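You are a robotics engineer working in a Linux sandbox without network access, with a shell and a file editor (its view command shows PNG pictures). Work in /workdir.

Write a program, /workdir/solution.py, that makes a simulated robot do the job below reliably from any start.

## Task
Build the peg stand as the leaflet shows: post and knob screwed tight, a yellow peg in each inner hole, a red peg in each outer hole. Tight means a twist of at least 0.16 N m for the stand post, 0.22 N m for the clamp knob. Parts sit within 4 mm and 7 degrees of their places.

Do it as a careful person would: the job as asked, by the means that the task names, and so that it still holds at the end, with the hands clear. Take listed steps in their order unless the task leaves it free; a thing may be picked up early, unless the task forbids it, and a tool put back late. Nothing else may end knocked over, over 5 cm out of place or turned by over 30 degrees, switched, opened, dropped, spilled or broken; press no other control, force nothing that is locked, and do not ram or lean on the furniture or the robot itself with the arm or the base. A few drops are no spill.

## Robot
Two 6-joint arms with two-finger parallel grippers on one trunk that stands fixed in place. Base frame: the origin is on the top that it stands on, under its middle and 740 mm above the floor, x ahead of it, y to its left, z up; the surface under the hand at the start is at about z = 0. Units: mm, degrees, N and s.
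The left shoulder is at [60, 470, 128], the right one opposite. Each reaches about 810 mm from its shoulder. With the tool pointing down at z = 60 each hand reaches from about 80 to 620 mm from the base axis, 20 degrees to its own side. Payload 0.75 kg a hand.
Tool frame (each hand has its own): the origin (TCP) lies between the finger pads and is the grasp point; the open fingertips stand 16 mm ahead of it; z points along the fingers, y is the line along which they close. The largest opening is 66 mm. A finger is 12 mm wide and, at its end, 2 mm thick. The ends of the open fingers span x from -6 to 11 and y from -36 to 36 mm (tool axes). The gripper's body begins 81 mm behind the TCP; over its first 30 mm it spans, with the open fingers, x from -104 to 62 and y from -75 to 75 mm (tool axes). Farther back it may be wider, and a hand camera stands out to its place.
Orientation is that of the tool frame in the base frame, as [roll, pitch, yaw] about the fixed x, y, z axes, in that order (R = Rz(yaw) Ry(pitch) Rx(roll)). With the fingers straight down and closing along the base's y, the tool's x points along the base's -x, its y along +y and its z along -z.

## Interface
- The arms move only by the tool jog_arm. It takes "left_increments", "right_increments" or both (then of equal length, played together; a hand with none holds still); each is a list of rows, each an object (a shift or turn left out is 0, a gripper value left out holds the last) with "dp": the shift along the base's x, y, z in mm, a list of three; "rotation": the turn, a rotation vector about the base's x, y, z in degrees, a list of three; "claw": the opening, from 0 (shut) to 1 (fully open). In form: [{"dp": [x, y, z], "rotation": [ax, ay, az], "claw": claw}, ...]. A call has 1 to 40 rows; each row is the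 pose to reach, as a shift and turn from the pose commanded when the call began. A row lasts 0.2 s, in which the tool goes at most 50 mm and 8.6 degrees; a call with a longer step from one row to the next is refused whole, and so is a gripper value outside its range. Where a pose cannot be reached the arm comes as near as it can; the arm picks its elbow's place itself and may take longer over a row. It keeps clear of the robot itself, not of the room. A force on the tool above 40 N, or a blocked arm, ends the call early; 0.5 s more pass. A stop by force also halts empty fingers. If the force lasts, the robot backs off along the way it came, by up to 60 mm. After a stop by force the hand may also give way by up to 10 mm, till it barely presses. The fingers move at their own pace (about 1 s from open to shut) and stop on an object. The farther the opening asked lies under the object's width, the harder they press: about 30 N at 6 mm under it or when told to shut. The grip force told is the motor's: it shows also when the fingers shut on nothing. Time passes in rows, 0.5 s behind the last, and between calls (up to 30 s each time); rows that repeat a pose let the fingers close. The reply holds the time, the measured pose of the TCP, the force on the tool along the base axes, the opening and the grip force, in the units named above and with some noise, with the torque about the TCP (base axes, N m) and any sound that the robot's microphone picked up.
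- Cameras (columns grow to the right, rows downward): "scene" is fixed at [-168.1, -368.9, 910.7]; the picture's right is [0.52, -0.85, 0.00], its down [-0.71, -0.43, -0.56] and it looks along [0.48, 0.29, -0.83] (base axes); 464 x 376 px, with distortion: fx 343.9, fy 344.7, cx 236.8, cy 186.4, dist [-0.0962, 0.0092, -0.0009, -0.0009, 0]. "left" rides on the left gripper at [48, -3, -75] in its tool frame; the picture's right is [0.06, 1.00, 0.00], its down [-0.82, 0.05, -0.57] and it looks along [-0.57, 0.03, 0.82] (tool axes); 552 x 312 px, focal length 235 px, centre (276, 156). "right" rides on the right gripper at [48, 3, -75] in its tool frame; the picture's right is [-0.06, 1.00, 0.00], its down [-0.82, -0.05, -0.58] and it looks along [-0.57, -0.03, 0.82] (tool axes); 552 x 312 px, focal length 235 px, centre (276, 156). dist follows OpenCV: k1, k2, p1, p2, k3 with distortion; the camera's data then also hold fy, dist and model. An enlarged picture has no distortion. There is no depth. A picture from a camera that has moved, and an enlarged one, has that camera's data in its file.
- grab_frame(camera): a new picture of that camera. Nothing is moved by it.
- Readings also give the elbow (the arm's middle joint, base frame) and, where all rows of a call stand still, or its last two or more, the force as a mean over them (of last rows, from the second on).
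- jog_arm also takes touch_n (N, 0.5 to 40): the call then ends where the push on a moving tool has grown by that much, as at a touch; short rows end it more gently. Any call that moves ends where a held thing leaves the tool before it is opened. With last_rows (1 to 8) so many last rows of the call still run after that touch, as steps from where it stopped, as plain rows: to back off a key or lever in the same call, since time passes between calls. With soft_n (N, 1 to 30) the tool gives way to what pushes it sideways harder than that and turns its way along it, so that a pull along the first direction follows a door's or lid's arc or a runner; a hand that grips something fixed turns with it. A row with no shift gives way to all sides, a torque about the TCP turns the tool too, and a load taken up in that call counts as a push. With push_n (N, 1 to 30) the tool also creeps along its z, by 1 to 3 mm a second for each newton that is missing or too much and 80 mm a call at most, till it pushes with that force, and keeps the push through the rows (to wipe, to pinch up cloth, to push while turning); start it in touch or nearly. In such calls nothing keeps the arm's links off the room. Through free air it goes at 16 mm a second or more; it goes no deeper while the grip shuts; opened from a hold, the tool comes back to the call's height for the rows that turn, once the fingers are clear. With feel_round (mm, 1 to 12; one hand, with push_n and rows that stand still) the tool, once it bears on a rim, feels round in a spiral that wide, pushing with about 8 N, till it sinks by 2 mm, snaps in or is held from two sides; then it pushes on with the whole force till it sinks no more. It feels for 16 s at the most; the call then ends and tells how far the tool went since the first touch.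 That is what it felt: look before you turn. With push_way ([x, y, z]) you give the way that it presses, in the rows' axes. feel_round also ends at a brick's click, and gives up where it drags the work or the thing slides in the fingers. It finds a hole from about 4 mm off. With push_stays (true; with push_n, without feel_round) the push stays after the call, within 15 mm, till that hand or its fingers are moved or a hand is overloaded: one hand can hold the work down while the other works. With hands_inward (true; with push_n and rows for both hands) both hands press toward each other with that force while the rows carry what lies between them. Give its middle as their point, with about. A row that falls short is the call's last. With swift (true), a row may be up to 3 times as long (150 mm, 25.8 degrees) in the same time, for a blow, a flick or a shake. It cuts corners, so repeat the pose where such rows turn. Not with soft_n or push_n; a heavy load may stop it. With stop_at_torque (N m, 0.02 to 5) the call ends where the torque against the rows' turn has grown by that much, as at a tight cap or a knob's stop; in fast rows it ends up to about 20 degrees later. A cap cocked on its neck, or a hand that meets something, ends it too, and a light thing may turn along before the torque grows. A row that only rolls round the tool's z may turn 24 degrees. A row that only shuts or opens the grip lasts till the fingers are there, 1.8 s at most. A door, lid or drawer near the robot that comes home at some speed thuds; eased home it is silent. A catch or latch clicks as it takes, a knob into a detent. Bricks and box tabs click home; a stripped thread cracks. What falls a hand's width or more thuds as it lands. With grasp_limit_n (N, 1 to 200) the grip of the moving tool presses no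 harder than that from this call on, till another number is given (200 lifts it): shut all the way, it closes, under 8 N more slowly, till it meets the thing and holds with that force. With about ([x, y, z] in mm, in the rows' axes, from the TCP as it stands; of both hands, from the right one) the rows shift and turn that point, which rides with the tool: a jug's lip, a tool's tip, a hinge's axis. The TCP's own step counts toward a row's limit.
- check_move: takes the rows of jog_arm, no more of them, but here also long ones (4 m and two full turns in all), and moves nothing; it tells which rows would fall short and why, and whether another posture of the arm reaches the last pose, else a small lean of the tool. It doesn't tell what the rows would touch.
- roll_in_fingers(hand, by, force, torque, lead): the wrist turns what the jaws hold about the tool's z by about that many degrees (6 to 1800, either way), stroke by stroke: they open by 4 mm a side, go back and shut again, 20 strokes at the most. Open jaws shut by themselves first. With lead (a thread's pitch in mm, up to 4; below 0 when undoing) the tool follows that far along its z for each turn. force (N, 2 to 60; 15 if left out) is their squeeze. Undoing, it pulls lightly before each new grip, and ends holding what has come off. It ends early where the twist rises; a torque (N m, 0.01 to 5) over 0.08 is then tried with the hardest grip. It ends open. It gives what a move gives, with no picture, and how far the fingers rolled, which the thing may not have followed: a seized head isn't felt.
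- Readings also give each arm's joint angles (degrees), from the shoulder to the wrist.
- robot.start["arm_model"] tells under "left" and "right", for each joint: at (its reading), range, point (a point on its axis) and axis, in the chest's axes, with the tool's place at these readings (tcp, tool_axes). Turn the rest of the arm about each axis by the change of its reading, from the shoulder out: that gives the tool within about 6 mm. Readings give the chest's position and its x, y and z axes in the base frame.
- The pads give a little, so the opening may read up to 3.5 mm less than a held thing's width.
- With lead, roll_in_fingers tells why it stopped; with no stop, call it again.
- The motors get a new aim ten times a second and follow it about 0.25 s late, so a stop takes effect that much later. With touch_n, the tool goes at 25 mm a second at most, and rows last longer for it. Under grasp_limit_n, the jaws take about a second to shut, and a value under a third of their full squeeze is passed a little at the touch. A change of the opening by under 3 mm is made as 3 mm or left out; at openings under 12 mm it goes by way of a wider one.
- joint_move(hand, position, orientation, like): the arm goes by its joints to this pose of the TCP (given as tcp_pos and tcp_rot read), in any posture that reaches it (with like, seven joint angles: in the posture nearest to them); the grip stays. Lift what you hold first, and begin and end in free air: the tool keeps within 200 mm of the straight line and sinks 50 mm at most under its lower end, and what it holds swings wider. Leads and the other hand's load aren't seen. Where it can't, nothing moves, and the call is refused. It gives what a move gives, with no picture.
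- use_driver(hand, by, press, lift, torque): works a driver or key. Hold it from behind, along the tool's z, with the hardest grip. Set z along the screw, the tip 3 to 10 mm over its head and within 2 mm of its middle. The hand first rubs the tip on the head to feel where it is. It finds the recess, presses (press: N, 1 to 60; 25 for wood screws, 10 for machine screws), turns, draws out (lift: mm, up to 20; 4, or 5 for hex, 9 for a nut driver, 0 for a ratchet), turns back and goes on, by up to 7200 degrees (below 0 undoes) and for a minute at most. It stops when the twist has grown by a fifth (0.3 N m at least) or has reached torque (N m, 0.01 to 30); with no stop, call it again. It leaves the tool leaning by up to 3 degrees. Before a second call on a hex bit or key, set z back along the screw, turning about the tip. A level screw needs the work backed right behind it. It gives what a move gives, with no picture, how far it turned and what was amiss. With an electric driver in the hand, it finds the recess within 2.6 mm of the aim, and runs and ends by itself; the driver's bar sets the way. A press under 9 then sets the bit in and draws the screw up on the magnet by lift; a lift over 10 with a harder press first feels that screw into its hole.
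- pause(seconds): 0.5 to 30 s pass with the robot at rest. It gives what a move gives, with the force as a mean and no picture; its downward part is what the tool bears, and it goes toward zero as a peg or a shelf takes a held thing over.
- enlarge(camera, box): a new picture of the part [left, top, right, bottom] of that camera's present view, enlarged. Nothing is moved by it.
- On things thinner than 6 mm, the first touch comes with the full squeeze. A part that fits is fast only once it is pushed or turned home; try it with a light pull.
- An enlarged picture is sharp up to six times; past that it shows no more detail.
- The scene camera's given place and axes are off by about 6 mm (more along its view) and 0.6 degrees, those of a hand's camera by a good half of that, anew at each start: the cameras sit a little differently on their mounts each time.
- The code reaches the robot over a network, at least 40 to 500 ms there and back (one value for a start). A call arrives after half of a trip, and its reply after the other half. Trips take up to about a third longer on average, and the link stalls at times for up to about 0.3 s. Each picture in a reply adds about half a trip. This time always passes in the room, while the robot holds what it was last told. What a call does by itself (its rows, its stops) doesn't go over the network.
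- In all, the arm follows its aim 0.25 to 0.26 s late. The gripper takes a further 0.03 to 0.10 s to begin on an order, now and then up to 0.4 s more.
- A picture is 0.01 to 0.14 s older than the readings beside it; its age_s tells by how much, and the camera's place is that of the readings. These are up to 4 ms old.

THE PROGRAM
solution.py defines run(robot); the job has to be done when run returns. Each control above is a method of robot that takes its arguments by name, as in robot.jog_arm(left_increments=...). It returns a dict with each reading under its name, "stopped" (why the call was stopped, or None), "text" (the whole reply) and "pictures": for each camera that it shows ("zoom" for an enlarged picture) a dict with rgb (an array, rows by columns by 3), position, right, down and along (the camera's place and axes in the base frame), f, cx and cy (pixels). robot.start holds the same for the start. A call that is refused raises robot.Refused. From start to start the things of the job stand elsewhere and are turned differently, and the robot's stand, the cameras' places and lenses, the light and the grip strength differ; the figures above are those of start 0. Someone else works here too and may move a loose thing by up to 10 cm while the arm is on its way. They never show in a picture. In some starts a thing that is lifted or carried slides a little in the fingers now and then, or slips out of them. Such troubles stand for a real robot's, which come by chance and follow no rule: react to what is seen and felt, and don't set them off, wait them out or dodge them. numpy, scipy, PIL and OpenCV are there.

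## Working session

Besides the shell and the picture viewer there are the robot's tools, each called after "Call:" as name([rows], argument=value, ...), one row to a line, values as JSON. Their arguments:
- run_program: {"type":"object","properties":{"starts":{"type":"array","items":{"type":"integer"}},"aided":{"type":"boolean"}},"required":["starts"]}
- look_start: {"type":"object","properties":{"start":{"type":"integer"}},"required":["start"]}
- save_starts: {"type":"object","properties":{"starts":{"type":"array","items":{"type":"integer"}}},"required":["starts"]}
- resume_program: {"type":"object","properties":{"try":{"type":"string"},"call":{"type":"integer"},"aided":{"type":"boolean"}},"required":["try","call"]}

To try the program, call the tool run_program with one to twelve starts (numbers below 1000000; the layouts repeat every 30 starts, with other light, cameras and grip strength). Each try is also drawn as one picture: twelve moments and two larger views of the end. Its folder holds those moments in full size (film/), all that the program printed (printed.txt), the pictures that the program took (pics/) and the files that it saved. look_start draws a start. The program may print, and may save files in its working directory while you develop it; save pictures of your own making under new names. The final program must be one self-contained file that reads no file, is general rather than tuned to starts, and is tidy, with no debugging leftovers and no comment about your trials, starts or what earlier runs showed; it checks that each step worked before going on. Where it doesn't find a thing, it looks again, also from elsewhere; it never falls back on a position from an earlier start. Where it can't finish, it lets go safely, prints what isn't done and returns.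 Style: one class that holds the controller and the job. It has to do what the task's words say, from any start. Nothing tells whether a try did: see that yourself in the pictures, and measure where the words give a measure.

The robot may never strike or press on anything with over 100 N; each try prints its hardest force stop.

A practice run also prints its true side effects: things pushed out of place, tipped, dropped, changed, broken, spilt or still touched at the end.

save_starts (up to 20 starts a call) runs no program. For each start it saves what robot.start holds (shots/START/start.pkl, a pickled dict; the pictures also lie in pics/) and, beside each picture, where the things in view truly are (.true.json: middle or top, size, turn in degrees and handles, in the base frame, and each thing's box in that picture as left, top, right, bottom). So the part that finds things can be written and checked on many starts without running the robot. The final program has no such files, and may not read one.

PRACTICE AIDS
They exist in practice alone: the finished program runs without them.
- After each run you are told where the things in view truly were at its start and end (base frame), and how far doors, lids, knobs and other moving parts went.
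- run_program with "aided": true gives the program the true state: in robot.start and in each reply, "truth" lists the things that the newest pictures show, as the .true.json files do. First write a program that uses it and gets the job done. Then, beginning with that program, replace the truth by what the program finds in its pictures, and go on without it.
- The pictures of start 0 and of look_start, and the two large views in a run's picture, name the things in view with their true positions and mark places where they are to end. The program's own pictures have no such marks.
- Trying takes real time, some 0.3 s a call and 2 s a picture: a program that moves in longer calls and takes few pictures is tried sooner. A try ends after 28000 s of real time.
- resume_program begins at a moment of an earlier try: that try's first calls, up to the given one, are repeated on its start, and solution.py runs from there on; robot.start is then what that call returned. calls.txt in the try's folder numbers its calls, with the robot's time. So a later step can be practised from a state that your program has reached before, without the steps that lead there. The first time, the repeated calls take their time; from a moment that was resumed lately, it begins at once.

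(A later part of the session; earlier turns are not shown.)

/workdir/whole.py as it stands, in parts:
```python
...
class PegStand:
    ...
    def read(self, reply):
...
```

```bash
cd /workdir && sed -n 272,368p runs/049_start222/log.txt | cut -c1-220
```

```text
[229 449s]      arm 4 true [207. 144. 253.] tilt 2 yaw 132 err [ 2.7 -1.4  0.1] dtilt -1.3
[229 449s]      hub true [260.  86. 251.] tilt 0 yaw 42 err [ 1.9 -3.5  0.3] dtilt 0.5 | tip [ 0.9 -1.3 -0.7] lean [ 0.1 -1. ] sd [0.5 0.9 0.5]
[230 452s]    jaws l 36.0 -> 36.4 0.0
[231 454s]    glide l [41.3 36.3 -1.5] err [ 1.2  0.1 -0.1] [-0.2  0.1  0.1] F [-7.5  2.2 -0.9] 
[232 454s]   see r f480 chi 9 foot:89 post:85 hub:87 arm1:89 arm3:87 arm4:88 rightF:78 rightF:86 mat [88, 87, 82]
[232 454s]      arm 4 true [207. 144. 248.] tilt 5 yaw 132 err [ 3.1 -2.5  0. ] dtilt 0.2
[232 454s]      hub true [260.  86. 252.] tilt 2 yaw 42 err [ 2.6 -3.5 -0.4] dtilt -0.2 | tip [-0.4 -0.6  0.3] lean [3.4 0.9] sd [0.4 0.8 0.4]
[232 454s] checkpoint 07 call 232
[232 454s]   yaws foot 78.0 post 93.0 hub 42.0 knob -129.0
[232 454s] STEP fit_part ('arm',)
[232 454s] PICK arm 2 left cost 0.4 w 11.3 T [44.5 13.5 -6. ] tilt 180
[233 460s]    travel r park [ -9.1 -23.9 100.2   2.2 103.3  -8.3] calls 1 miss 10.3 cpu 0.1
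[234 461s]    jaws l 36.0 -> 36.4 0.1
[237 473s]    travel l pick [-44.4 -27.3 145.2   2.8  61.1  53.9] calls 3 miss 6.6 cpu 0.1
[238 473s]   see l f321 chi 1 arm1:89 arm2:87 leftF:85 leftF:88 mat [79, 83]
[238 473s]      arm 2 true [203. 323.  14.] tilt 90 yaw -95 err [ 4.3 -1.5 -1.1] dtilt -0.4
[239 476s]    glide l [  0.8  -0.  -32.8] err [-1.2  0.6  1.2] [-0.3  0.2  0.1] F [-0.2 -2.1  3.2] 
[240 476s]   see l f273 chi 1 arm2:84 leftF:84 leftF:87 mat [80, 82]
[240 476s]      arm 2 true [203. 323.  14.] tilt 90 yaw -95 err [ 4.1 -1.5 -1.3] dtilt -1.0
[241 478s]    glide l [  1.1  -0.6 -20.8] err [ 0.4 -0.3  0.7] [0.  0.  0.2] F [ 0.5 -1.9  2.9] 
[242 480s]    jaws l 0 -> 10.5 33.4
[243 482s]    glide l [ 0.  0. 60.] err [1.2 0.  1.1] [-0.3 -0.1 -0.1] F [-1.7 -0.3 -4.6] 
[244 482s]   see l f241 chi 1 foot:75 arm1:86 arm2:81 leftF:79 leftF:87 mat [68, 84]
[244 482s]      arm 2 true [204. 324.  75.] tilt 90 yaw -95 err [ 4.2 -2.2 -0.4] dtilt -1.3
[244 482s]   picked, slip [ 0.1 -0.1 -0.5] [ 0.1 -0.1  0. ]
[244 482s] INSERT arm 2 left hub 2 cost 0.3
[245 486s]   <jog_arm> stopped in row 4 (left hand): the held thing left the tool; the commanded pose is now the measured one stopped in row 4 (left hand): the held thing left the tool; the commanded pose is now the meas
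[245 486s] TROUBLE the left arm was stopped on its way ['fit_part', 'insert', 'insert', 'travel', 'travel', '<genexpr>', 'swing']
[246 487s]    jaws l 0 -> 0.0 23.1
[247 487s]   see s f444 chi 9 foot:81 post:82 hub:74 knob:84 y1:74 y2:74 y3:78 y4:81 r1:76 r2:80 r3:79 r4:76 arm3:81 arm4:86 mat [84, 68, 83, 84, 84]
[248 487s]   see s f1236 chi 12 foot:79 post:85 hub:83 y3:72 arm3:88 arm4:88 mat [86, 88, 71, 74]
[248 487s] checkpoint 08 call 248
[248 487s]   yaws foot 78.0 post 93.0 hub 42.0 knob -129.0
[248 487s] STEP seek ('arm 2', array([-176. ,  324.8]))
[250 498s]    travel l look_down [ -30.3  -45.9  108.3   -8.8   97.6 -151. ] calls 2 miss 4.5 cpu 0.1
[251 498s]   see l f392 chi 2 arm1:88 leftF:35 leftF:25 mat [81, 84, 85]
[251 498s] checkpoint 09 call 251
[251 498s]   yaws foot 78.0 post 93.0 hub 42.0 knob -129.0
[251 498s] STEP fit_part ('arm',)
[251 498s] PICK arm 2 left cost 0.8 w 27 T [90.5  0.   1. ] tilt 0
[252 503s]    jaws l 43.0 -> 43.2 0.0
[256 519s]    travel l pick [-59.1 -22.2 143.8   6.7  66.6  39.3] calls 4 miss 8.2 cpu 0.7
[257 519s]   see l f409 chi 1 arm2:88 leftF:86 leftF:80 mat [78]
[257 519s]      arm 2 true [164. 372.   7.] tilt 8 yaw -97 err [ 3.8 -1.8  0. ] dtilt 0.7
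[258 522s]    glide l [ -2.5   6.4 -33.4] err [-2.  -0.2 -0.7] [ 0.3  0.4 -0.4] F [ 1.5 -0.8  2.9] 
[259 522s]   see l f330 chi 0 arm2:88 leftF:86 leftF:87 mat [82]
[259 522s]      arm 2 true [164. 372.   7.] tilt 8 yaw -97 err [ 3.7 -1.7  0.1] dtilt 0.7
[260 524s]    glide l [  2.    3.8 -18.6] err [0.7 0.2 1.1] [-0.2  0.2  0.2] F [-0.9 -2.   2.8] 
[261 525s]    jaws l 0 -> 25.8 32.5
[262 528s]    glide l [ 0.  0. 60.] err [-0.1 -0.2 -1.3] [-0.4  0.1 -0.5] F [-0.8 -0.3 -5.4] 
[263 528s]   see l f283 chi 8 arm1:79 arm2:68 leftF:75 leftF:86 mat [83]
[263 528s]      arm 2 true [165. 369.  61.] tilt 5 yaw -97 err [3.6 1.3 0. ] dtilt -1.4
[263 528s]   picked, slip [-0.4 -0.5  6.2] [ 4.7 -0.1 -1. ]
[263 528s] INSERT arm 2 left hub 3 cost 0.2
[267 546s]    travel l insert [-47.7  15.   53.1  -2.7 109.9 -87.6] calls 4 miss 2.0 cpu 3.7
[268 546s]   see l f289 chi 5 foot:86 arm1:85 arm3:89 arm2:63 leftF:76 leftF:88 mat [86, 85, 86]
[268 546s]      arm 2 true [321. 140. 291.] tilt 12 yaw 41 err [ 0.4 -4.9 -1.6] dtilt -8.7
[269 548s]    jaws r 66 -> 65.8 0.1
[271 556s]    travel r watch [  54.8    5.9   84.1   44.    45.3 -112.3] calls 2 miss 4.9 cpu 0.1
[272 556s]   see r f480 chi 10 post:69 hub:87 arm4:88 arm2:10 rightF:77 rightF:88 mat [87, 88]
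[272 556s]      arm 2 true [321. 140. 291.] tilt 12 yaw 41 err [-0.3 -4.8 -1.7] dtilt -8.8
[272 556s]      hub true [260.  86. 252.] tilt 2 yaw 42 err [ 1.9 -1.2 -0.7] dtilt -0.1 | tip [-0.3 -2.8 32.6] lean [-3.2 -1.4] sd [1.6 1.6 2.7]
[273 556s]   see l f288 chi 1 foot:86 arm1:85 arm3:89 arm2:62 leftF:74 leftF:88 mat [87, 85, 86]
[273 556s]      arm 2 true [321. 140. 291.] tilt 12 yaw 41 err [ 0.3 -4.8 -1.3] dtilt -8.8
[274 556s]   see r f476 chi 9 post:71 hub:87 arm4:88 arm2:31 rightF:79 rightF:86 mat [85, 88]
[274 556s]      arm 2 true [321. 140. 291.] tilt 12 yaw 41 err [ 0.2 -4.9 -1.3] dtilt -8.8
[274 556s]      hub true [260.  86. 252.] tilt 2 yaw 42 err [ 1.9 -1.  -0.8] dtilt -0.1 | tip [-0.2 -3.7 33.1] lean [-3.3 -1.7] sd [1.6 1.6 2.7]
[275 556s]   see l f287 chi 1 foot:85 arm1:85 arm3:89 arm2:63 leftF:76 leftF:88 mat [87, 84, 86]
[275 556s]      arm 2 true [321. 140. 291.] tilt 12 yaw 41 err [-0.2 -5.2 -0.9] dtilt -10.5
[276 560s]    jaws r 66 -> 65.8 0.0
[279 570s]    travel r watch [ 85.    6.9  83.7 -44.9  48.8 118.6] calls 3 miss 7.9 cpu 0.1
[280 570s]   RIVAL arm 2 0 of 1 mark 0.34 -> 0.38
[280 570s]   see r f482 chi 14 post:82 hub:85 arm3:89 arm4:84 arm2:32 rightF:84 rightF:82 mat [88]
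[280 570s]      arm 2 true [321. 140. 291.] tilt 12 yaw 41 err [-0.6 -4.8 -1.1] dtilt -10.5
[280 570s]      hub true [260.  86. 252.] tilt 2 yaw 42 err [ 2.4 -2.9 -0.6] dtilt -0.1 | tip [-0.3 -1.7 34.9] lean [-1.3 -1.6] sd [1.7 1.4 2.7]
[281 570s]   see l f291 chi 1 foot:86 arm1:86 arm3:89 arm2:63 leftF:75 leftF:88 mat [87, 87, 86]
[281 570s]      arm 2 true [321. 140. 291.] tilt 12 yaw 41 err [-0.1 -5.3  0.1] dtilt -10.8
[282 570s]   see r f484 chi 14 post:82 hub:85 arm3:89 arm4:83 arm2:29 rightF:83 rightF:82 mat [88]
[282 570s]      arm 2 true [321. 140. 291.] tilt 12 yaw 41 err [-0.2 -5.2  0.1] dtilt -10.8
[282 570s]      hub true [260.  86. 252.] tilt 2 yaw 42 err [ 2.4 -3.  -0.6] dtilt -0.1 | tip [-0.3 -2.7 36.7] lean [-0.6 -1. ] sd [1.6 1.4 2.7]
[283 570s]   see l f290 chi 1 foot:86 arm1:86 arm3:88 arm2:64 leftF:73 leftF:88 mat [87, 87, 86]
[283 570s]      arm 2 true [321. 140. 291.] tilt 12 yaw 41 err [ 0.2 -5.4  0.2] dtilt -9.5
[284 573s]    jaws r 66 -> 65.8 0.1
[286 580s]    travel r watch [ 64.    0.7  90.8  18.4  31.4 -79.8] calls 2 miss 4.9 cpu 0.0
[287 580s]   see r f475 chi 12 post:77 hub:87 arm1:88 arm4:86 arm2:37 rightF:78 rightF:88 mat [86, 88]
[287 580s]      arm 2 true [321. 140. 291.] tilt 12 yaw 41 err [-0.3 -5.3  0.1] dtilt -9.5
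[287 580s]      hub true [260.  86. 252.] tilt 2 yaw 42 err [ 2.5 -2.5 -0.5] dtilt -0.3 | tip [-0.8 -3.  36.2] lean [-1.1  0.5] sd [1.5 1.5 2.7]
[288 580s]   see l f290 chi 0 foot:87 arm1:86 arm3:89 arm2:63 leftF:76 leftF:88 mat [87, 87, 86]
[288 580s]      arm 2 true [321. 140. 291.] tilt 12 yaw 41 err [ 0.2 -5.6  0.2] dtilt -8.9
[289 580s]   see r f470 chi 10 post:76 hub:87 arm1:89 arm4:86 arm2:32 rightF:78 rightF:88 mat [86, 88]
[289 580s]      arm 2 true [321. 140. 291.] tilt 12 yaw 41 err [ 0.2 -5.7  0.2] dtilt -8.9
[289 580s]      hub true [260.  86. 252.] tilt 2 yaw 42 err [ 2.6 -2.5 -0.5] dtilt -0.2 | tip [-0.8 -3.9 36.4] lean [-1.1  1.1] sd [1.5 1.5 2.7]
[289 580s] TROUBLE the arm 2 does not go in ['fit_part', 'insert', 'insert']
[290 584s]    jaws l 0 -> 25.8 32.5
[291 586s]    glide l [ 0.  0. 36.] err [-0.1 -0.3  0.1] [ 0.  -0.   0.3] F [ -7.9   7.9 -10.2] 
[292 586s]   see s f444 chi 23 foot:77 post:83 hub:78 y3:79 y4:79 r3:79 r4:77 arm4:85 arm2:83 mat [83, 78, 82, 80]
[293 586s]   see s f1236 chi 32 foot:77 post:85 hub:82 y3:71 arm4:87 arm2:86 mat [86, 56, 66, 77]
```

```bash
cd /workdir && sed -n 366,388p runs/049_start213/log.txt | cut -c1-200; echo; sed -n 234,260p runs/049_start223/log.txt | cut -c1-200; echo;  sed -n 309,317p runs/049_start217/log.txt | cut -c1-200; echo; sed -n 184,192p runs/049_start236/log.txt | cut -c1-200
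```

```text
[280 536s] STEP fit_part ('arm',)
[280 536s] PICK arm 4 left cost 0.0 w 27 T [41.2  0.   0.1] tilt 20
[281 541s]    travel r park [ -7.5 -23.3  99.8   0.1 105.1  -4.5] calls 1 miss 6.8 cpu 0.0
[282 542s]    jaws l 43.0 -> 42.9 0.0
[285 550s]    travel l pick [-27.8  25.8  81.8  14.1  75.8  61.1] calls 3 miss 10.8 cpu 0.1
[286 550s]   see l f376 chi 2 arm4:89 leftF:85 leftF:85 mat [86, 87]
[286 550s]      arm 4 true [482. 329.  11.] tilt 12 yaw 92 err [ 0.7 -0.9  0.9] dtilt -0.2
[287 552s]    glide l [ -1.9   6.2 -34.5] err [-0.4 -1.3 -1.8] [ 0.   0.  -0.1] F [ 2.1 -0.9  3.3] 
[288 552s]   see l f290 chi 2 arm4:89 leftF:85 leftF:85 mat [87, 85]
[288 552s]      arm 4 true [482. 329.  11.] tilt 12 yaw 92 err [ 0.7 -0.9  0.7] dtilt -0.1
[289 555s]    glide l [  0.4   3.9 -16.3] err [-0.5 -0.9  1.5] [-0.1  0.1 -0.2] F [ 1.2 -1.7  3.3] 
[290 556s]    glide l [ 0.5  0.9 -1.5] err [0.2 1.1 0. ] [0.2 0.  0.2] F [ 2.3 -1.5  2.3] 
[291 557s]    jaws l 0 -> 26.1 33.5
[292 560s]    glide l [ 0.  0. 60.] err [-1.8 -0.1 -0.2] [-0.2  0.2 -0.2] F [ 0.2  0.1 -4.9] 
[293 560s]   see l f246 chi 0 arm4:25 leftF:24 leftF:32 mat [82, 85]
[293 560s]      arm 4 true [482. 321.  12.] tilt 12 yaw 94 err [-1.3  8.  59.4] dtilt -0.1
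[294 562s]   <jog_arm> stopped in row 1 (left hand): the held thing left the tool; the commanded pose is now the measured one stopped in row 1 (left hand): the held thing left the tool; the commanded 
[294 562s]    jaws l 0 -> 0.0 25.8
[294 562s] TROUBLE the arm 4 is not where it was ['fit_part', 'pick', 'pick', 'check_hold', 'lose']
[295 562s]   see s f417 chi 6 foot:82 post:85 hub:78 knob:84 y1:77 y2:80 y3:82 y4:80 r1:81 r2:82 r3:80 r4:79 arm1:86 arm2:83 arm3:88 mat [83, 82, 85, 83, 83]
[296 562s]   see s f917 chi 5 foot:71 post:85 hub:81 arm1:87 arm2:82 arm3:89 mat [84, 86, 87]
[296 562s] checkpoint 09 call 296
[296 562s]   yaws foot 44.0 post -22.0 hub 126.0 knob -88.0

[194 417s] STEP fit_part ('arm',)
[194 417s] PICK arm 4 left cost 1.5 w 27 T [90.5  0.   7.5] tilt 0
[195 423s]    travel r park [ -8.4 -23.7 100.2  -0.6 105.7  -9.6] calls 1 miss 3.0 cpu 0.0
[196 425s]    jaws l 43.0 -> 43.0 0.1
[198 430s]    travel l pick [-71.8 -11.1 132.6   2.2  58.1  19.9] calls 2 miss 9.7 cpu 0.1
[199 430s]   RIVAL arm 4 0 of 1 mark 0.60 -> 0.83
[199 430s]   see l f432 chi 9 arm4:86 leftF:74 leftF:86 mat [84, 85, 84]
[199 430s]      arm 4 true [140. 253.  15.] tilt 180 yaw -90 err [ 4.6  1.5 -0.3] dtilt -0.3
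[199 430s] TROUBLE the arm 4 lies otherwise than planned ['fit_part', 'pick', 'pick']
[200 430s]   see s f936 chi 9 post:81 hub:84 knob:84 y1:83 y2:82 y3:78 y4:84 r1:84 r2:79 r3:80 r4:74 arm1:86 arm2:86 arm3:84 arm4:74 mat [86, 78, 83, 81]
[201 430s]   see s f1961 chi 64 post:78 hub:81 knob:84 y2:75 y3:78 r1:76 r2:83 r3:80 r4:81 arm1:88 arm2:82 mat [85, 86, 59, 80, 82]
[201 430s] checkpoint 07 call 201
[201 430s]   yaws foot 75.0 post -116.0 hub 27.0 knob -88.0
[201 430s] STEP fit_part ('arm',)
[201 430s] PICK arm 4 left cost 2.5 w 27 T [ 94.2   0.  -15.8] tilt 160
[202 435s]    jaws l 43.0 -> 43.0 0.0
[203 437s]    travel l pick [-78.    6.3 116.6   7.7  76.   11.5] calls 1 miss 4.1 cpu 0.0
[204 437s]   see l f402 chi 1 arm4:87 leftF:88 leftF:89 mat [85, 87, 82]
[204 437s]      arm 4 true [140. 253.  15.] tilt 180 yaw -90 err [3.4 1.  0.4] dtilt -0.2
[205 440s]    glide l [  0.1  11.5 -32.2] err [0.7 0.  0.6] [-0.3  0.2  0.2] F [-0.8 -0.4  3.4] 
[206 440s]   see l f321 chi 1 arm4:29 leftF:79 leftF:88 mat [81, 81]
[206 440s]      arm 4 true [ 83. 284.  15.] tilt 180 yaw -88 err [ 60.4 -30.    0.4] dtilt -0.2
[206 440s] TROUBLE the arm 4 is not where it was ['fit_part', 'pick', 'pick', 'lose']
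[207 443s]    glide l [  0.  -12.3  33.8] err [-1.1  0.3  0.3] [ 0.1  0.1 -0.3] F [ 0.5  0.7 -4.8] 
[208 443s]   see s f936 chi 7 post:78 hub:82 knob:85 y1:80 y2:83 y3:77 y4:83 r1:82 r2:77 r3:81 r4:71 arm1:86 arm2:86 arm3:85 mat [85, 88, 83, 82, 81]
[209 443s]   see s f1961 chi 35 hub:81 knob:85 y2:79 y3:78 r1:80 r2:71 r3:79 r4:73 arm1:89 arm2:82 mat [85, 88, 89, 82, 81]
[209 443s] checkpoint 08 call 209

[255 434s] STEP fit_part ('arm',)
[255 434s] PICK arm 1 left cost 0.3 w 11.3 T [43.3  7.2 -6. ] tilt 170
[256 440s]    travel r park [ -7.1 -24.2 100.4  -1.7 100.9  -5.3] calls 1 miss 5.3 cpu 0.1
[257 441s]    jaws l 36.0 -> 35.8 0.0
[259 449s]    travel l pick [ -26.7   20.2   91.1    8.    72.3 -121. ] calls 2 miss 10.3 cpu 0.1
[260 449s]   see l f349 chi 0 arm1:12 leftF:86 leftF:88 mat [87, 88]
[260 449s]      arm 1 true [503. 288.  22.] tilt 90 yaw 107 err [-58.2  46.8  -0. ] dtilt -1.2
[260 449s] TROUBLE the arm 1 is not where it was ['fit_part', 'pick', 'pick', 'lose']
[261 449s]   see s f926 chi 10 foot:72 post:85 hub:83 knob:84 y1:77 y2:69 y3:80 y4:82 r1:70 r3:82 r4:78 arm2:87 arm3:84 mat [81, 84, 83, 79, 71]

[157 339s] STEP fit_part ('hub',)
[157 339s] PICK hub left cost 0.9 w 58 T [ 0.3  0.  20.2] tilt 10
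[159 348s]    travel r park [ -9.1 -23.1  99.6   3.5 104.5  -9.5] calls 2 miss 11.2 cpu 0.1
[160 349s]    jaws l 66.0 -> 66.0 0.1
[161 355s]    travel l pick [-53.4  44.8  49.5   9.8  78.8 -41.2] calls 1 miss 9.3 cpu 0.1
[162 355s]   see l f466 chi 0 hub:15 leftF:84 leftF:84 mat []
[162 355s]      hub true [376. -50.  25.] tilt 0 yaw 169 err [62.2 71.3 -3. ] dtilt 0.6
[162 355s] TROUBLE the hub is not where it was ['fit_part', 'pick', 'pick', 'lose']
[163 358s]    glide l [-6.6  1.1 35.4] err [1.9 1.  0.3] [-0.1  0.1 -0.1] F [ 1.8 -0.9 -4.8] 
```

```bash
cd /workdir && python - <<'E'
import glob,re,os
n=0
for d in sorted(glob.glob('runs/0[2-4]*_start*')):
    f=d+'/log.txt'
    if not os.path.exists(f): continue
    L=open(f).read().split('\n'); picks=0; cur=None; inj=any('FAULTS' in l for l in L[:3])
    tot=sum('PICK' in l for l in L)
    if inj: continue
    n+= tot>=15
    for i,l in enumerate(L):
        if 'PICK' in l: picks+=1; cur=l
        if 'left the tool' in l: print(d[5:],l[:14],'pick',picks,'of',tot,cur[12:50])
print(n)
E
```

```text
036_start71 [487 884s]   < pick 8 of 9 ICK knob right cost 0.0 w 31.8 T [-4.5
036_start72 [260 552s]   < pick 5 of 11 ICK arm 4 right cost 0.0 w 27 T [52.1 
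036_start76 [114 246s]   < pick 1 of 10 K post right cost 0.0 w 22 T [ -6.1   
036_start82 [514 952s]   < pick 14 of 14 ICK knob right cost 0.1 w 31.8 T [-8.4
036_start82 [527 974s]   < pick 14 of 14 ICK knob right cost 0.1 w 31.8 T [-8.4
038_start60 [230 490s]   < pick 5 of 17 ICK arm 3 left cost 0.5 w 27 T [47.4  
038_start76 [124 257s]   < pick 1 of 18 K post right cost 0.5 w 22 T [ -5.3   
038_start77 [140 253s]   < pick 1 of 14 K post right cost 0.0 w 22 T [-7.   0.
040_start69 [297 543s]   < pick 7 of 13 ICK arm 4 left cost 0.2 w 27 T [44.   
040_start69 [316 574s]   < pick 8 of 13 ICK arm 1 left cost 0.0 w 27 T [48.8  
041_start107 [301 545s]   < pick 7 of 17 ICK arm 4 left cost 0.0 w 27 T [45.3  
048_start181 [447 775s]   < pick 7 of 15 ICK knob right cost 0.0 w 31.8 T [-3.4
048_start193 [502 881s]   < pick 10 of 18 ICK knob right cost 0.0 w 31.8 T [-3.4
048_start197 [52 101s]   <j pick 1 of 16 K post left cost 0.0 w 22 T [-6.3  0. 
049_start213 [294 562s]   < pick 6 of 16 ICK arm 4 left cost 0.0 w 27 T [41.2  
049_start222 [245 486s]   < pick 5 of 18 ICK arm 2 left cost 0.4 w 11.3 T [44.5
64
```

```bash
cd /workdir && cat src/f_grasp.py; sed -n 1,30p src/g_job.py
```

```text
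# ---------------------------------------------------------------- grasps and seats

ROUND = spin(Z, np.arange(0, 360, 15) * DEG)
ALIKE = {**dict.fromkeys(SHAPES, ROUND), **dict.fromkeys(PEGS, ROUND[::12]), "hub": ROUND[::6], "arm": ROUND[:1]}  # turns that change nothing
LOOKALIKES = {"arm": spin(X, np.array([math.pi]), -6 * Z),
              **dict.fromkeys(PEGS, np.concatenate([ROUND[2:12:2], pose(np.outer([5, 10, 16, 23, 30, 38, 46], Z))]))}
# Where the pads may close: the point between them, the line along which they close, the width there, a cost for
# putting the part in when it is held there, and the least and greatest angle of the fingers from straight down.
PEG_HOLDS = [((0, 0, z), T[:3, 1], 25, *rest) for T in ROUND[:12] for z, *rest in ((74, 0, 0, 60), (68, 1, 70, 110))]
HOLDS = {"post": [((0, 0, z), Y, 22, abs(z - 105) / 60, 0, 180) for z in (75, 105, 135)],
         "hub": [((0, 0, 13), Y, 58, 0, 0, 180), ((-21, 0, 13), Y, 17, 0.8, -170, 180)],
         "knob": [((0, 0, 19), Y, 31.8, 0, 0, 70), ((0, 0, 14), Y, 31.8, 1, 80, 120), ((0, 0, 2), Y, 48.4, 3, 0, 180)],
         "arm": [((x, 0, -6), *rest, -170, 180) for x, *rest in ((45, Y, 27, 0), (89, Y, 27, 2.5), (43, Z, 11.3, 0.5), (89, Z, 11.3, 2.5))],
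         **dict.fromkeys(PEGS, PEG_HOLDS)}
GOOD_ENOUGH, TOO_DEAR = 5.5, 14.0  # costs of a move: up to which it is made with one grasp, and at all
LEAST_ROOM = 7.0  # round a hand that takes or places a part; less will do for a peg, whose grasp is hard to change
ROOM_FOR = {kind: LEAST_ROOM - 3 * (kind in PEGS) for kind in SHAPES}
BACK, RISE = 55.0, 60.0  # how far the hand stands off before it grasps, and how far it lifts


def seat(on, places, depth, play, pivot, rest=0.0, gap=0.0, tip=(0, 0, 0), aim=0.7, keyed=False, snug=0.0):
    """How a part fits on another. Its tip, aimed that closely, sinks by depth, the last of it snugly; it is let go
    from a gap and rests that much above its place until it is screwed down; it has some play about a pivot; and
    unless it is keyed, it may be turned any way about its axis."""
    return Record(on=on, places=places, depth=depth, play=spread(*play), pivot=np.array(pivot, float), rest=rest,
                  gap=gap, tip=np.array(tip, float), aim=aim, keyed=keyed, snug=snug)


SEATS = {"post": seat("foot", [pose(26.3 * Z)], 8.7, (0.3, (0.8, 0.8, 0)), 5 * Z, rest=5.0),
         "hub": seat("post", [pose(200 * Z)], 46.0, ((0.8, 0.8, 0.3), (0.7, 0.7, 4)), 0 * Z, gap=4.0),
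         "arm": seat("hub", [Q @ pose([12.15, 0, 34]) for Q in QUARTERS], 18.0, ((0.4, 0.4, 0.8), (1.2, 2.5, 1.2)),
                     (6.5, 0, -20), tip=(6.5, 0, -29.6), keyed=True),
         "knob": seat("post", [pose(234 * Z)], 4.3, (0.7, (2, 2, 0)), 0 * Z, rest=7.7),
         **{colour: seat("arm", [pose([x, 0, -61.7]) @ QUARTERS[1]], 61.4, (0.5, (1.5, 1.5, 4)), 61 * Z, aim=1.0, keyed=True, snug=14.0)
            for colour, x in zip(PEGS, (63, 115))}}
# What is screwed: the twist it needs (N m), the height of the TCP on it, its width there, its pitch, the most strokes.
SCREWS = {"post": Record(twist=0.16, height=208.0, width=32.0, pitch=1.25, strokes=11),
          "knob": Record(twist=0.22, height=24.5, width=31.8, pitch=1.0, strokes=17)}


@functools.lru_cache(maxsize=None)
def grasps(kind):
    """The tool's poses in a part's frame at which the hand holds it and touches it nowhere else."""
    found, points = [], SHAPES[kind].skin
    for (centre, across, width, lever, least, most), side, depth in itertools.product(HOLDS[kind], (1, -1), (7, 11, 13.5)):
        hand = gripper(width + 3.6)
        for angle in np.arange(least, most + 1, 10) * DEG:
            way = hinge(across, -angle) @ (Y if across[2] else -Z)
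            T = pose(centre, np.c_[np.cross(side * across, way), side * across, way]) @ pose([-1.5, 0, -depth])
            inside = carry(inverse(T), points)
            if clearance(hand.ends.planes, inside).min() > 1.3 and clearance(hand.bulk.planes, inside).min() > 5:
                found.append(Record(T=T, width=width, opening=float(np.clip(width + 16, 36, 66)), lever=lever,
                                    cost=((depth - 7) / 5) ** 2, tilt=abs(angle), askew=np.eye(4)))
    return found


@functools.lru_cache(maxsize=None)
def loose_grasps(kind):
    """The grasps, and more with the hand leaning sideways, so that the part turns as the fingers close."""
    leans = [spin(X, angle * DEG, 7 * Z) for angle in (-14, 14)]
    return grasps(kind) + [Record(**{**vars(hold), "T": hold.T @ S, "askew": S, "cost": hold.cost + 4})
                           for hold in grasps(kind) for S in leans]


@functools.lru_cache(maxsize=None)
def lying(kind):
    """The poses over the mat's middle in which a part can be put down."""
    model, found = SHAPES[kind], []
    for R, level, period in RESTS[kind] + [(LYING, 0, 360)] * (kind == "hub"):
        if level < 50 and not (kind == "arm" and 0.3 < abs(R[2, 1]) < 0.9):
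            T = lay_down(model, pose(R=R) @ pose(-model.middle), [])
            found += list(spin(Z, np.arange(0, period, 30) * DEG) @ T)
    return np.array(found)


def dangling(model, T):
    """The poses, just above the mat's middle, from which a part that is at T in a tool's frame has least far to fall."""
    found = []
    for tool in pose(R=pointing(0, *np.mgrid[5:66:20, 0:360:30].reshape(2, -1) * DEG)):
        lowest = min(carry(tool @ T, model.corners)[:, 2].min() - 3, carry(tool, HAND_EXTREMES[:, :3])[:, 2].min() - 8)
        found.append(shifted(tool @ T, np.r_[-carry(tool @ T, model.middle)[:2], MAT_TOP - lowest]))
    found.sort(key=lambda frame: carry(frame, model.middle)[2])
    return np.concatenate([ROUND[::2] @ frame for frame in found[:5]])


def room_between(first, second, least):
    """The clearance between two hands that hold one part, also while either comes or goes; any value under least will do."""
    room, points = np.inf, gripper_skin(second.opening)
    for backs in ((0, 0), (18, 0), (0, 18), (36, 0), (0, 36), (BACK, 0), (0, BACK)):
        T = pose(backs[0] * Z) @ inverse(first.T) @ second.T @ pose(-backs[1] * Z)
        if room > least:
            room = min(room, clearance(gripper(first.opening).body.planes, carry(T, points)).min())
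    return room


def cheapest_hold(own, steps, limit=TOO_DEAR):
    """The cost and first stance of the best hold, each with its own cost, for all of the steps (see stances)."""
    bound, found = own + sum(step.bound for step in steps), None
    for (k,) in cheapest(bound, 200):
        if bound[k] > limit - 0.3:
            break
        if all(step.best(k) for step in steps) and own[k] + sum(step.best(k).cost for step in steps) < limit:
            limit, found = own[k] + sum(step.best(k).cost for step in steps), steps[0].best(k)
    return limit, found


# ---------------------------------------------------------------- the controller and the job

Trouble = RuntimeError  # raised where a step did not work
PARTS = {**{kind: kind for kind in ("foot", "post", "hub", "knob")},
         **{f"{kind} {i}": kind for kind in ("yellow", "red", "arm") for i in (1, 2, 3, 4)}}
SPOTS = {"left": [(-100, 70), (90, 60), (80, 280), (-130, 270)], "right": [(-70, -260), (110, -210), (110, -40), (-110, -60)]}
SEARCH = [(x, y) for x in (-290, -130, 60) for y in (-520, -330, -160, 0, 160, 330, 520) if x > -200 or 100 < abs(y) < 300]
SHELF = np.array([(x, y, 0.0) for x in range(-285, 286, 30) for y in range(-525, 346, 30)])
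MEETING_POINTS = [(330, -90, 230), (450, 0, 200), (330, 0, 430), (300, 90, 230)]
CANOPY, STAND_HEIGHT, HOVER, FITS, STROKE = 255.0, 295.0, 22.0, 0.55, 300 * DEG
MOST_FAILURES, MOST_MISHAPS = 25, 3  # failed steps: in all, and while a part stays in one hold
SIDES = [("left", 438), ("right", 480)]  # how near to which shoulder the stand should be: for screwing, for the pegs


class PegStand:
    def __init__(self, robot):
        self.robot = robot
        self.world = Record(nodes={}, cov=np.zeros((0, 0)))
        self.arms, self.parts, self.seated, self.lost, self.meant, self.tight, self.snags = {}, {}, {}, {}, {}, set(), []
        self.mat, self.table, self.floor, self.side, self.inspected = None, None, 0.0, None, False
        self.random = np.random.default_rng(0)
        for hand in HANDS:
            self.arms[hand] = self.world.nodes[hand] = Record(
                hand=hand, at=reserve(self.world, ARM_ERRORS), errors=np.zeros(len(ARM_ERRORS)), model=None,
                q=np.zeros(6), lag=np.zeros(6), touching=False, held=None, mishaps=0, oriented=False)
            put(self.world, hand + " fingers", hand, np.eye(4), spread((1.0, 0.2, 0.5), 0.05))
        self.read(robot.start)
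        self.lenses = {camera: make_view(picture) for camera, picture in robot.start["pictures"].items()}
```

```bash
cd /workdir && python -c "import lib" && wc whole.py && (python -m pyflakes whole.py 2>&1 | head) ; python - <<'E'
import ast,re,collections
src=open('whole.py').read(); t=ast.parse(src)
names=collections.Counter(re.findall(r'[A-Za-z_]\w*',src))
for n in ast.walk(t):
    if isinstance(n,(ast.FunctionDef,ast.ClassDef)) and names[n.name]<2: print('unused def',n.name)
for n in t.body:
    if isinstance(n,ast.Assign):
        for x in ast.walk(n.targets[0]):
            if isinstance(x,ast.Name) and names[x.id]<2: print('unused const',x.id)
    if isinstance(n,(ast.Import,ast.ImportFrom)):
        for a in n.names:
            if names[a.asname or a.name]<2: print('unused import',a.name)
print('classes',[n.name for n in ast.walk(t) if isinstance(n,ast.ClassDef)])
print('longest line',max(map(len,src.split('\n'))), sum(len(l)>130 for l in src.split('\n')))
print(re.findall(r'.*\b(?:open\(|pickle|imwrite|truth|print\(|start \d|trial|earlier|debug|TODO).*',src))
E
sed -n 1,40p whole.py
```

```text
  2347  15653 126706 whole.py
python3.13: No module named pyflakes
unused def run
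unused def __init__
classes ['PegStand']
longest line 144 17
['                print(f"Trying again: {trouble}.")', '        print("Not done: " + ", ".join(undone) if undone else "The peg stand is built.")']
import collections
import contextlib
import functools
import itertools
import math
from types import SimpleNamespace as Record

import cv2
import numpy as np
from numpy.linalg import inv as inverse
from scipy import ndimage
from scipy.optimize import linear_sum_assignment, linprog
from scipy.spatial import ConvexHull, cKDTree
from scipy.spatial.transform import Rotation

X, Y, Z = EYE = np.eye(3)
DEG = math.pi / 180


# ---------------------------------------------------------------- rigid motions (mm, radians)

def unit(v):
    v = np.asarray(v, float)
    return v / (np.linalg.norm(v, axis=-1, keepdims=True) + 1e-12)


def norm(v):
    return float(np.linalg.norm(v))


def turn(vector):
    return cv2.Rodrigues(np.asarray(vector, float))[0]


def turn_vector(R):
    return Rotation.from_matrix(R[:3, :3]).as_rotvec()


def hinge(axis, angle):
    """Turns about one axis, for any array of angles."""
```

```bash
cd /workdir && sed -n 31,358p src/g_job.py
```

```text
        put(self.world, "scene camera", None, self.lenses["scene"].told, spread((6, 6, 14), 0.6))
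        for hand, arm in self.arms.items():
            arm.mount = inverse(arm.told) @ self.lenses[hand].told
            put(self.world, hand + " camera", hand, arm.mount, spread((2.5, 2.5, 5.0), 0.35))

    # ------------------------------------------------------------ readings and motion

    def read(self, reply):
        for hand, arm in self.arms.items():
            arm.told = pose(reply[hand + "_tcp_pos"],
                            Rotation.from_euler("xyz", reply[hand + "_tcp_rot"], degrees=True).as_matrix())
            q = sharpen(hand, np.delete(reply[hand + "_joint angles"], 2) * DEG * MIRROR[hand], arm.told)
            moved, arm.q = q - arm.q, q
            arm.lag, arm.drag = arm.lag - moved, friction(hand, q)
            if not arm.touching:
                arm.lag = np.where(np.abs(moved) > 0.3 * DEG, np.sign(moved) * arm.drag, arm.lag.clip(-arm.drag, arm.drag))
            arm.effects, arm.residue = joint_effects(hand, q), inverse(chain(hand, q)[0]) @ arm.told
            arm.opening = reply[hand + "_gripper_width"]
            arm.force, arm.torque = np.array(reply[hand + "_force"]), np.array(reply[hand + "_wrist_torque"])
            arm.model = gripper(round(arm.opening * 2) / 2)
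            fade(self.world, arm, np.maximum(np.abs(moved) - 0.05 * DEG, 0) @ [1, 1, 1, 1, 1, 0.02])
        return reply

    def at(self, name, within=None):
        return where(self.world, name, within)

    def lead(self, hand, path, push=None, **options):
        """Leads the joints through postures, one in each row, with their friction and sag allowed for.

        With push, a force, the tool is expected to touch something and ends pressing on it with that force."""
        arm = self.arms[hand]
        path, start, rows = [arm.q, *path], joint_command(hand, arm.q, arm.lag), []
        pressing = np.zeros(6) if push is None else strain(hand, path[-1], push)
        stored = arm.lag - arm.lag.clip(-arm.drag, arm.drag)
        for i in range(1, len(path)):
            ahead = path[min(i + 2, len(path) - 1)] - path[max(0, min(i - 1, len(path) - 5))]
            share = min(1.0, i / min(4, len(path) - 1))
            lag = friction(hand, path[i]) * np.clip(ahead / (0.06 * DEG), -1, 1) + stored + share * (pressing - stored)
            T = joint_command(hand, path[i], lag)
            rows.append({"dp": (T[:3, 3] - start[:3, 3]).tolist(),
                         "rotation": (turn_vector(T @ inverse(start)) / DEG).tolist()})
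        reply = self.robot.jog_arm(**{hand + "_increments": rows}, **options)
        arm.lag, arm.touching = lag + path[-1] - arm.q, push is not None
        if self.read(reply)["stopped"]:
            for arm in self.arms.values():
                arm.lag, arm.touching = GIVE * gravity_moments(*chain(arm.hand, arm.q)), True
        return reply

    def roll(self, hand, angle, step, **options):
        """Turns the last joint alone."""
        start = self.arms[hand].q
        path = np.linspace(start, start + np.eye(6)[5] * angle, 2 + int(abs(angle) / step))
        return self.lead(hand, path[1:], swift=bool(step > 6 * DEG), **options)

    def glide(self, hand, goal, pace=20.0, slack=6.0, **options):
        """Moves the tool along a straight line, by at most pace (mm) in a row; it may leave the line by slack."""
        start, path = self.at(hand), [self.arms[hand].q]
        distance, angle = gap_between(start, goal)
        count = int(np.clip(1 + max(distance / pace, angle / (5 * DEG)), 3, 40))
        for i in range(count):
            q, miss = edge_toward(self.arms[hand], between(start, goal, (i + 1) / count), path[-1])
            if miss > slack:
                raise Trouble(f"the {hand} hand cannot follow its path")
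            step = np.divide(gap_between(chain(hand, path[-1])[0], chain(hand, q)[0]), (40, 6.5 * DEG))
            path.append(path[-1] + (q - path[-1]) / max(1, *step))
        return self.lead(hand, path[1:], **options)

    def retreat(self, hand, up=0.0, back=0.0, pace=8.0):
        """Takes the tool up, or back along its fingers, as well as the arm's reach allows."""
        self.glide(hand, shifted(self.at(hand), up * Z) @ pose(-back * Z), pace, slack=np.inf)

    def settle(self, hand, goal, within):
        """Corrects the tool's pose until it is blocked or within a distance of the goal; that distance grows with each try."""
        for enough in np.arange(within, 2.4, 0.3):
            before = self.at(hand)
            distance, angle = gap_between(before, goal)
            if distance < enough and angle < 0.5 * enough * DEG:
                break
            if self.glide(hand, goal)["stopped"] or distance > 4 * max(1, gap_between(before, self.at(hand))[0]):
                break

    def set_jaws(self, hand, opening, force=200):
        rows = [{"claw": float(np.clip(opening / 66, 0, 1))}]
        return self.read(self.robot.jog_arm(**{hand + "_increments": rows}, grasp_limit_n=force))

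    def hop(self, hand, goal):
        """Takes the joints through a straight wrist to a posture: the robot does that itself, or else they are led slowly."""
        arm = self.arms[hand]
        T = joint_command(hand, goal, friction(hand, goal) * np.sign(goal - arm.q))
        try:
            reply = self.robot.joint_move(
                hand=hand, position=T[:3, 3].tolist(), like=np.insert(goal * MIRROR[hand] / DEG, 2, 0).tolist(),
                orientation=Rotation.from_matrix(T[:3, :3]).as_euler("xyz", degrees=True).tolist())
        except self.robot.Refused:
            count = min(40, 6 + int(np.abs(goal - arm.q).max() / (2.5 * DEG)))
            return self.lead(hand, np.linspace(arm.q, goal, count + 1)[1:])
        arm.touching = False
        return self.read(reply)

    def swing(self, hand, goal):
        """Moves the joints straight to a posture, halting only where the wrist is bent, and tells whether they got there."""
        arm, start = self.arms[hand], self.arms[hand].q
        stays_bent = min(start[4] * np.sign(goal[4]), abs(goal[4])) > 10 * DEG
        if stays_bent:
            tools = chain(hand, np.linspace(start, goal, 11))[0]
            steps = np.array([gap_between(a, b) for a, b in zip(tools, tools[1:])]) / [36, 6 * DEG]
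            count = 3 + int(10 * steps.max())
            shares = np.cumsum(np.minimum(np.minimum(np.arange(count) + 1, count - np.arange(count)), 3))
            legs = np.array_split(start + np.outer(shares / shares[-1], goal - start), 1 + count // 26)
        else:
            line = np.linspace(start, goal, 101)
            bent = np.r_[np.flatnonzero(np.abs(line[:, 4]) > STRAIGHT_WRIST), 100]
            stops = {bent[np.abs(bent - i).argmin()] for i in np.linspace(0, 100, 2 + int(sweep(goal - start) / 300))[1:]}
            legs = line[sorted(stops), None]
        with contextlib.suppress(self.robot.Refused):
            for leg in legs:
                if (self.lead(hand, leg) if stays_bent else self.hop(hand, leg[-1]))["stopped"]:
                    raise Trouble(f"the {hand} arm was stopped on its way")
                if abs(arm.q[3] - leg[-1, 3]) > 60 * DEG:
                    return False
        return gap_between(arm.told, chain(hand, goal)[0])[0] < 22

    # ------------------------------------------------------------ keeping clear

    def obstacles(self, hand, ignore=()):
        """Points on all that this hand and its load must not touch, but for some parts, the trunk or the other hand."""
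        other, points = self.arms[other_hand(hand)], [carry(self.mat, FURNITURE)] + [TRUNK.skin] * ("trunk" not in ignore)
        if other.hand not in ignore:
            points += [carry(link_poses(other.hand, other.q)[1], FOREARM_BODY.skin),
                       carry(self.at(other.hand), gripper_skin(2 * round(other.opening / 2)))]
        points += [carry(self.at(name), part.model.skin) for name, part in self.parts.items()
                   if name not in ignore and part.parent != hand]
        return cloud(np.vstack(points))

    def load(self, hand):
        """The held part's model and its pose in the tool's frame, or None."""
        held = self.arms[hand].held
        return held and (self.parts[held].model, self.at(held, hand))

    def gap(self, model, T, obstacles, limit):
        """The clearance, up to a limit, of a body from the table, the mat and the obstacles."""
        corners = carry(inverse(self.mat) @ T, model.corners)
        return gap_to(model.planes, T, obstacles, min(limit, (corners[:, 2] - ground(corners).clip(self.floor)).min()))

    def room(self, hand, q, obstacles, opening=None, load=None, nimble=0.0):
        """The least clearance, up to what travel needs, of a hand, its forearm and its load in a posture.

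        The fingers' ends may come nearer to things by nimble."""
        arm = self.arms[hand]
        T, (upper_arm, forearm) = true_tool(arm, arm.errors, q)[0], link_poses(hand, q)
        model = gripper(2 * round((arm.opening if opening is None else opening) / 2))
        ends = carry(inverse(self.table), np.vstack([carry(upper_arm, UPPER_ARM_BODY.corners), carry(T, model.body.corners)]))
        least = min(TRAVEL_ROOM, (ends @ WALLS[:, :3].T + WALLS[:, 3]).min())
        least = self.gap(model.ends, T, obstacles, least - nimble) + nimble
        least = self.gap(FOREARM_BODY, forearm, obstacles, self.gap(model.bulk, T, obstacles, least))
        return self.gap(load[0], T @ load[1], obstacles, least) if load else least

    def route(self, hand, goal, wanted, attempts):
        """Postures that lead to the goal posture with the wanted clearance, or None.

        Ways are grown from both ends until they meet; near the ends there may be as little room as at them."""
        arm, load, checks = self.arms[hand], self.load(hand), {}
        for obstacles in (self.obstacles(hand, ("trunk",)), self.obstacles(hand)):
            checks[tuple(self.room(hand, q, obstacles, load=load) for q in (arm.q, goal))] = obstacles

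        def free(q):
            away = wanted * sweep(q - [arm.q, goal]) / 350
            return all(self.room(hand, q, obstacles, load=load) >= min(wanted, *(away + [min(room - 1, 0.7 * room) for room in rooms]))
                       for rooms, obstacles in checks.items())

        def clear(a, b):
            line = np.linspace(a, b, 2 + int(sweep(b - a) / (8 + wanted / 2)))[1:]
            return all(map(free, line[np.argsort((np.arange(len(line)) * 0.382 + 0.5) % 1)]))

        def step_aside(q, length):
            T = true_tool(arm, arm.errors, q)[0]
            ways = [Z, unit((SHOULDER[hand] - T[:3, 3]) * [1, 1, 0]), -T[:3, 2], unit(self.random.normal(size=3))]
            moved = nearest(arm, shifted(T, length * unit(self.random.random(4) ** 2 @ ways)), q)
            if moved is None or sweep(moved - q) > 4 * length or self.random.random() < 0.3:
                moved = q + length * unit(self.random.normal([0, -0.7, 0, 0, 0, 0])) / LEVERS
            return np.clip(moved, *(JOINT_RANGE + [2 * DEG, -2 * DEG]).T)

        if clear(arm.q, goal):
            return [goal]
        trees = [[[arm.q]], [[goal]]]
        for attempt in range(attempts):
            side = attempt % 2
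            own = trees[side][int(len(trees[side]) * self.random.random() ** 0.7) if attempt > 12 else 0]
            q = step_aside(own[-1], self.random.uniform(30, 170))
            if abs(q[4]) < STRAIGHT_WRIST or q[2] < min(35 * DEG, own[-1][2]) or not clear(own[-1], q):
                continue
            trees[side].append(own + [q])
            for branch in sorted(trees[1 - side], key=lambda branch: sweep(branch[-1] - q))[:2]:
                if clear(branch[-1], q):
                    way, stops = (own + [q] + branch[::-1])[::-1 if side else 1], []
                    while len(way) > 1:
                        way = way[next(i for i in range(len(way) - 1, 0, -1) if i == 1 or clear(way[0], way[i])):]
                        stops.append(way[0])
                    return stops
        return None

    def travel(self, hand, goal):
        """Takes the arm through free air to a posture."""
        for _ in range(4):
            efforts = ((TRAVEL_ROOM, 400), (14, 600), (LEAST_ROOM + 1, 1500))
            stops = next(filter(None, (self.route(hand, goal, *effort) for effort in efforts)), None)
            if not stops:
                break
            if all(self.swing(hand, stop) for stop in stops):
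                return
        raise Trouble(f"no free way for the {hand} hand")

    def park(self, hand):
        """Takes the hand to its own side, out of the other's way."""
        arm, obstacles = self.arms[hand], self.obstacles(hand)
        for x, aside, z in ((220, 30, 300), (190, -30, 340), (170, 30, 390)):
            T = pose(SHOULDER[hand] * [1, 1, 0] + [x, aside * np.sign(SHOULDER[hand][1]), z], pointing(0))
            if gap_between(self.at(hand), T)[0] < 30:
                return
            goal = nearest(arm, T, np.zeros(6))
            if goal is not None and self.room(hand, goal, obstacles, load=self.load(hand)) >= TRAVEL_ROOM:
                return self.travel(hand, goal)

    # ------------------------------------------------------------ looking

    def picture(self, camera, points=None, margin=12.0):
        """An enlarged picture that shows these points, or else the camera's whole view."""
        lens = self.lenses[camera]
        low, high = np.zeros(2), lens.size
        if points is not None:
            seen = carry(inverse(self.at(camera + " camera")), points)
            pixels, border = project(lens, seen), margin * lens.f / np.maximum(seen[:, 2:], 40)
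            low, high = (pixels - border).min(0).clip(0, lens.size), (pixels + border).max(0).clip(0, lens.size)
        size = (lens.size * np.clip(((high - low) / lens.size).max(), 1 / 5, 1)).round()
        corner = ((low + high - size) / 2).clip(0, lens.size - size).round()
        view = make_view(self.robot.enlarge(camera=camera, box=[int(v) for v in (*corner, *(corner + size))])["pictures"]["zoom"])
        view.camera, view.hand, view.robot = camera + " camera", camera if camera in HANDS else None, [(None, TRUNK, pose())]
        for hand, arm in self.arms.items():
            if hand == camera:
                arm.residue = inverse(chain(hand, arm.q)[0]) @ view.told @ inverse(arm.mount)
                view.robot.append((hand + " fingers", arm.model.fingers, pose()))
            else:
                view.robot.append((hand + " fingers", arm.model.body, pose()))
                view.robot += [(None, *link) for link in zip((UPPER_ARM_BODY, FOREARM_BODY), link_poses(hand, arm.q))]
        return view

    def see_fingers(self, view):
        """Finds how a hand's camera sits on its mount from where the fingers show, and tells whether they fit."""
        view.screens = view.robot
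        sights = [sighting(view, view.hand + " fingers", tip) for tip in self.arms[view.hand].model.tips]
        delta, cov, _ = fit(self.world, sights)
        fitting = min(sight.quality for sight in sights) > FITS + 0.15
        if fitting:
            absorb(self.world, delta, cov)
        return fitting

    def orient(self, view, reach, degrees):
        """Brings a camera and the mat roughly into line."""
        (C, G_camera), (M, G_mat) = locate(self.world, view.camera), locate(self.world, "mat")
        found = find_mat(view, C, M, reach, np.arange(-degrees, degrees + 0.1) * DEG)
        ways = sight_lines(view, view.size * [[0.3, 0.15], [0.7, 0.15], [0.5, 0.55]]) @ C[:3, :3].T
        points = C[:3, 3] + ways * (MAT_TOP - C[2, 3]) / ways[:, 2:]
        seen, expected = carry(inverse(C), points), carry(inverse(C) @ M @ inverse(found), points)
        rows = np.vstack([pixel_rows(view, p) for p in expected]) @ adjoint(inverse(C)) @ (G_mat - G_camera)
        correct(self.world, rows, (project(view, seen) - project(view, expected)).ravel(), np.repeat(6 * view.f / seen[:, 2], 2))

    def rate(self, view, name, T):
        """Tries a pose for a part with all it carries, and marks how well that fits a picture."""
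        self.parts[name].T = T
        sights = [sighting(view, other, self.parts[other].model) for other in self.family(name)]
        surprise = fit(self.world, sights, least=0.3)[2]
        trust = np.concatenate([np.zeros(10), *(s.edges.trust for s in sights if s.edges is not None)])
        return trust.mean() - surprise / 1000 - max(0, self.sunk(name) - 6) / 50

    def match(self, view, name=None, rivals=()):
        """Updates the estimate from a picture, and gives how well (0 to 1) each part in view fits.

        Rivals are other poses for one part; one in which it fits clearly better is taken."""
        view.screens = (view.robot + [("mat", model, pose()) for model in (*RAILS, *RACKS, LEAFLET)]
                        + [(other, part.model, pose()) for other, part in self.parts.items()])
        if len(rivals):
            poses, margin = [self.parts[name].T, *rivals], 0.09 if PARTS[name] == "arm" else 0.04
            present, *marks = (self.rate(view, name, T) for T in poses)
            self.parts[name].T = poses[np.argmax([max(present + margin, 0.45), *marks])]
        sights = [sighting(view, other, part.model) for other, part in self.parts.items()]
        sights += [sighting(view, "mat", model) for model in (MAT, *RAILS, *RACKS)]
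        if view.hand:
            sights += [sighting(view, view.hand + " fingers", tip) for tip in self.arms[view.hand].model.tips]
        delta, cov, view.surprise = fit(self.world, sights)
        if view.surprise < 150:
            absorb(self.world, delta, cov)
        self.mat, view.pose = self.at("mat"), self.at(view.camera, "mat")
        view.robot = [(None, model, self.at(owner, "mat") @ place) for owner, model, place in view.robot]
        view.sights = [s for s in sights if s.edges is not None]
        return collections.defaultdict(float, {s.name: s.quality * (view.surprise < 150 and not other_colour(s, PARTS.get(s.name)))
                                               for s in view.sights})

    def sunk(self, name):
        """How far a part, as it is thought to lie, reaches into the mat or the table."""
        corners = carry(self.at(name, "mat"), self.parts[name].model.corners)
        return max(0, (ground(1.02 * corners) - corners[:, 2]).max())

    def family(self, name):
        """A part and all that it carries."""
        return [name] + [child for other, part in self.parts.items() if part.parent == name for child in self.family(other)]

    def look(self, hand, name, rivals=()):
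        return self.match(self.picture(hand, carry(self.at(name), self.parts[name].model.corners), 15), name, rivals)

    def viewpoint(self, hand, points, distances, wish):
        """A free posture from which the camera sees the points; wish gives a cost for each direction of sight."""
        arm, obstacles, load, other = self.arms[hand], self.obstacles(hand), self.load(hand), self.arms[other_hand(hand)]
        eyes = np.mean(points, 0) - np.multiply.outer(distances, ATTITUDES @ CLEAR_SIGHT)
        q = reach(arm, pose(eyes - ATTITUDES @ arm.mount[:3, 3], ATTITUDES))
        cost = awkwardness(q) + sweep(np.nan_to_num(q) - arm.q) / 900 + wish(ATTITUDES @ CLEAR_SIGHT)[:, None]
        cost += 0.4 * np.arange(len(distances))[:, None, None]
        likely = cost.min(-1) < cost.min() + 8
        screens = [(other.model.body, self.at(other.hand)), (FOREARM_BODY, link_poses(other.hand, other.q)[1])]
        screens += [(self.parts[name].model, self.at(name)) for name in self.seated]
        for point in points:
            entry = np.array([ray_entry(model.planes, carry(inverse(T), point), carry(inverse(T), eyes[likely]))
                              for model, T in screens])
            cost[likely] += 8 / len(points) * ((entry > 0.08) & (entry < 1)).any(0)[:, None]
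        cost[~likely] += 8
        for index in cheapest(cost, 400):
            if self.room(hand, q[index], obstacles, load=load) >= TRAVEL_ROOM:
                return q[index]
        raise Trouble(f"no viewpoint for the {hand} hand")
```

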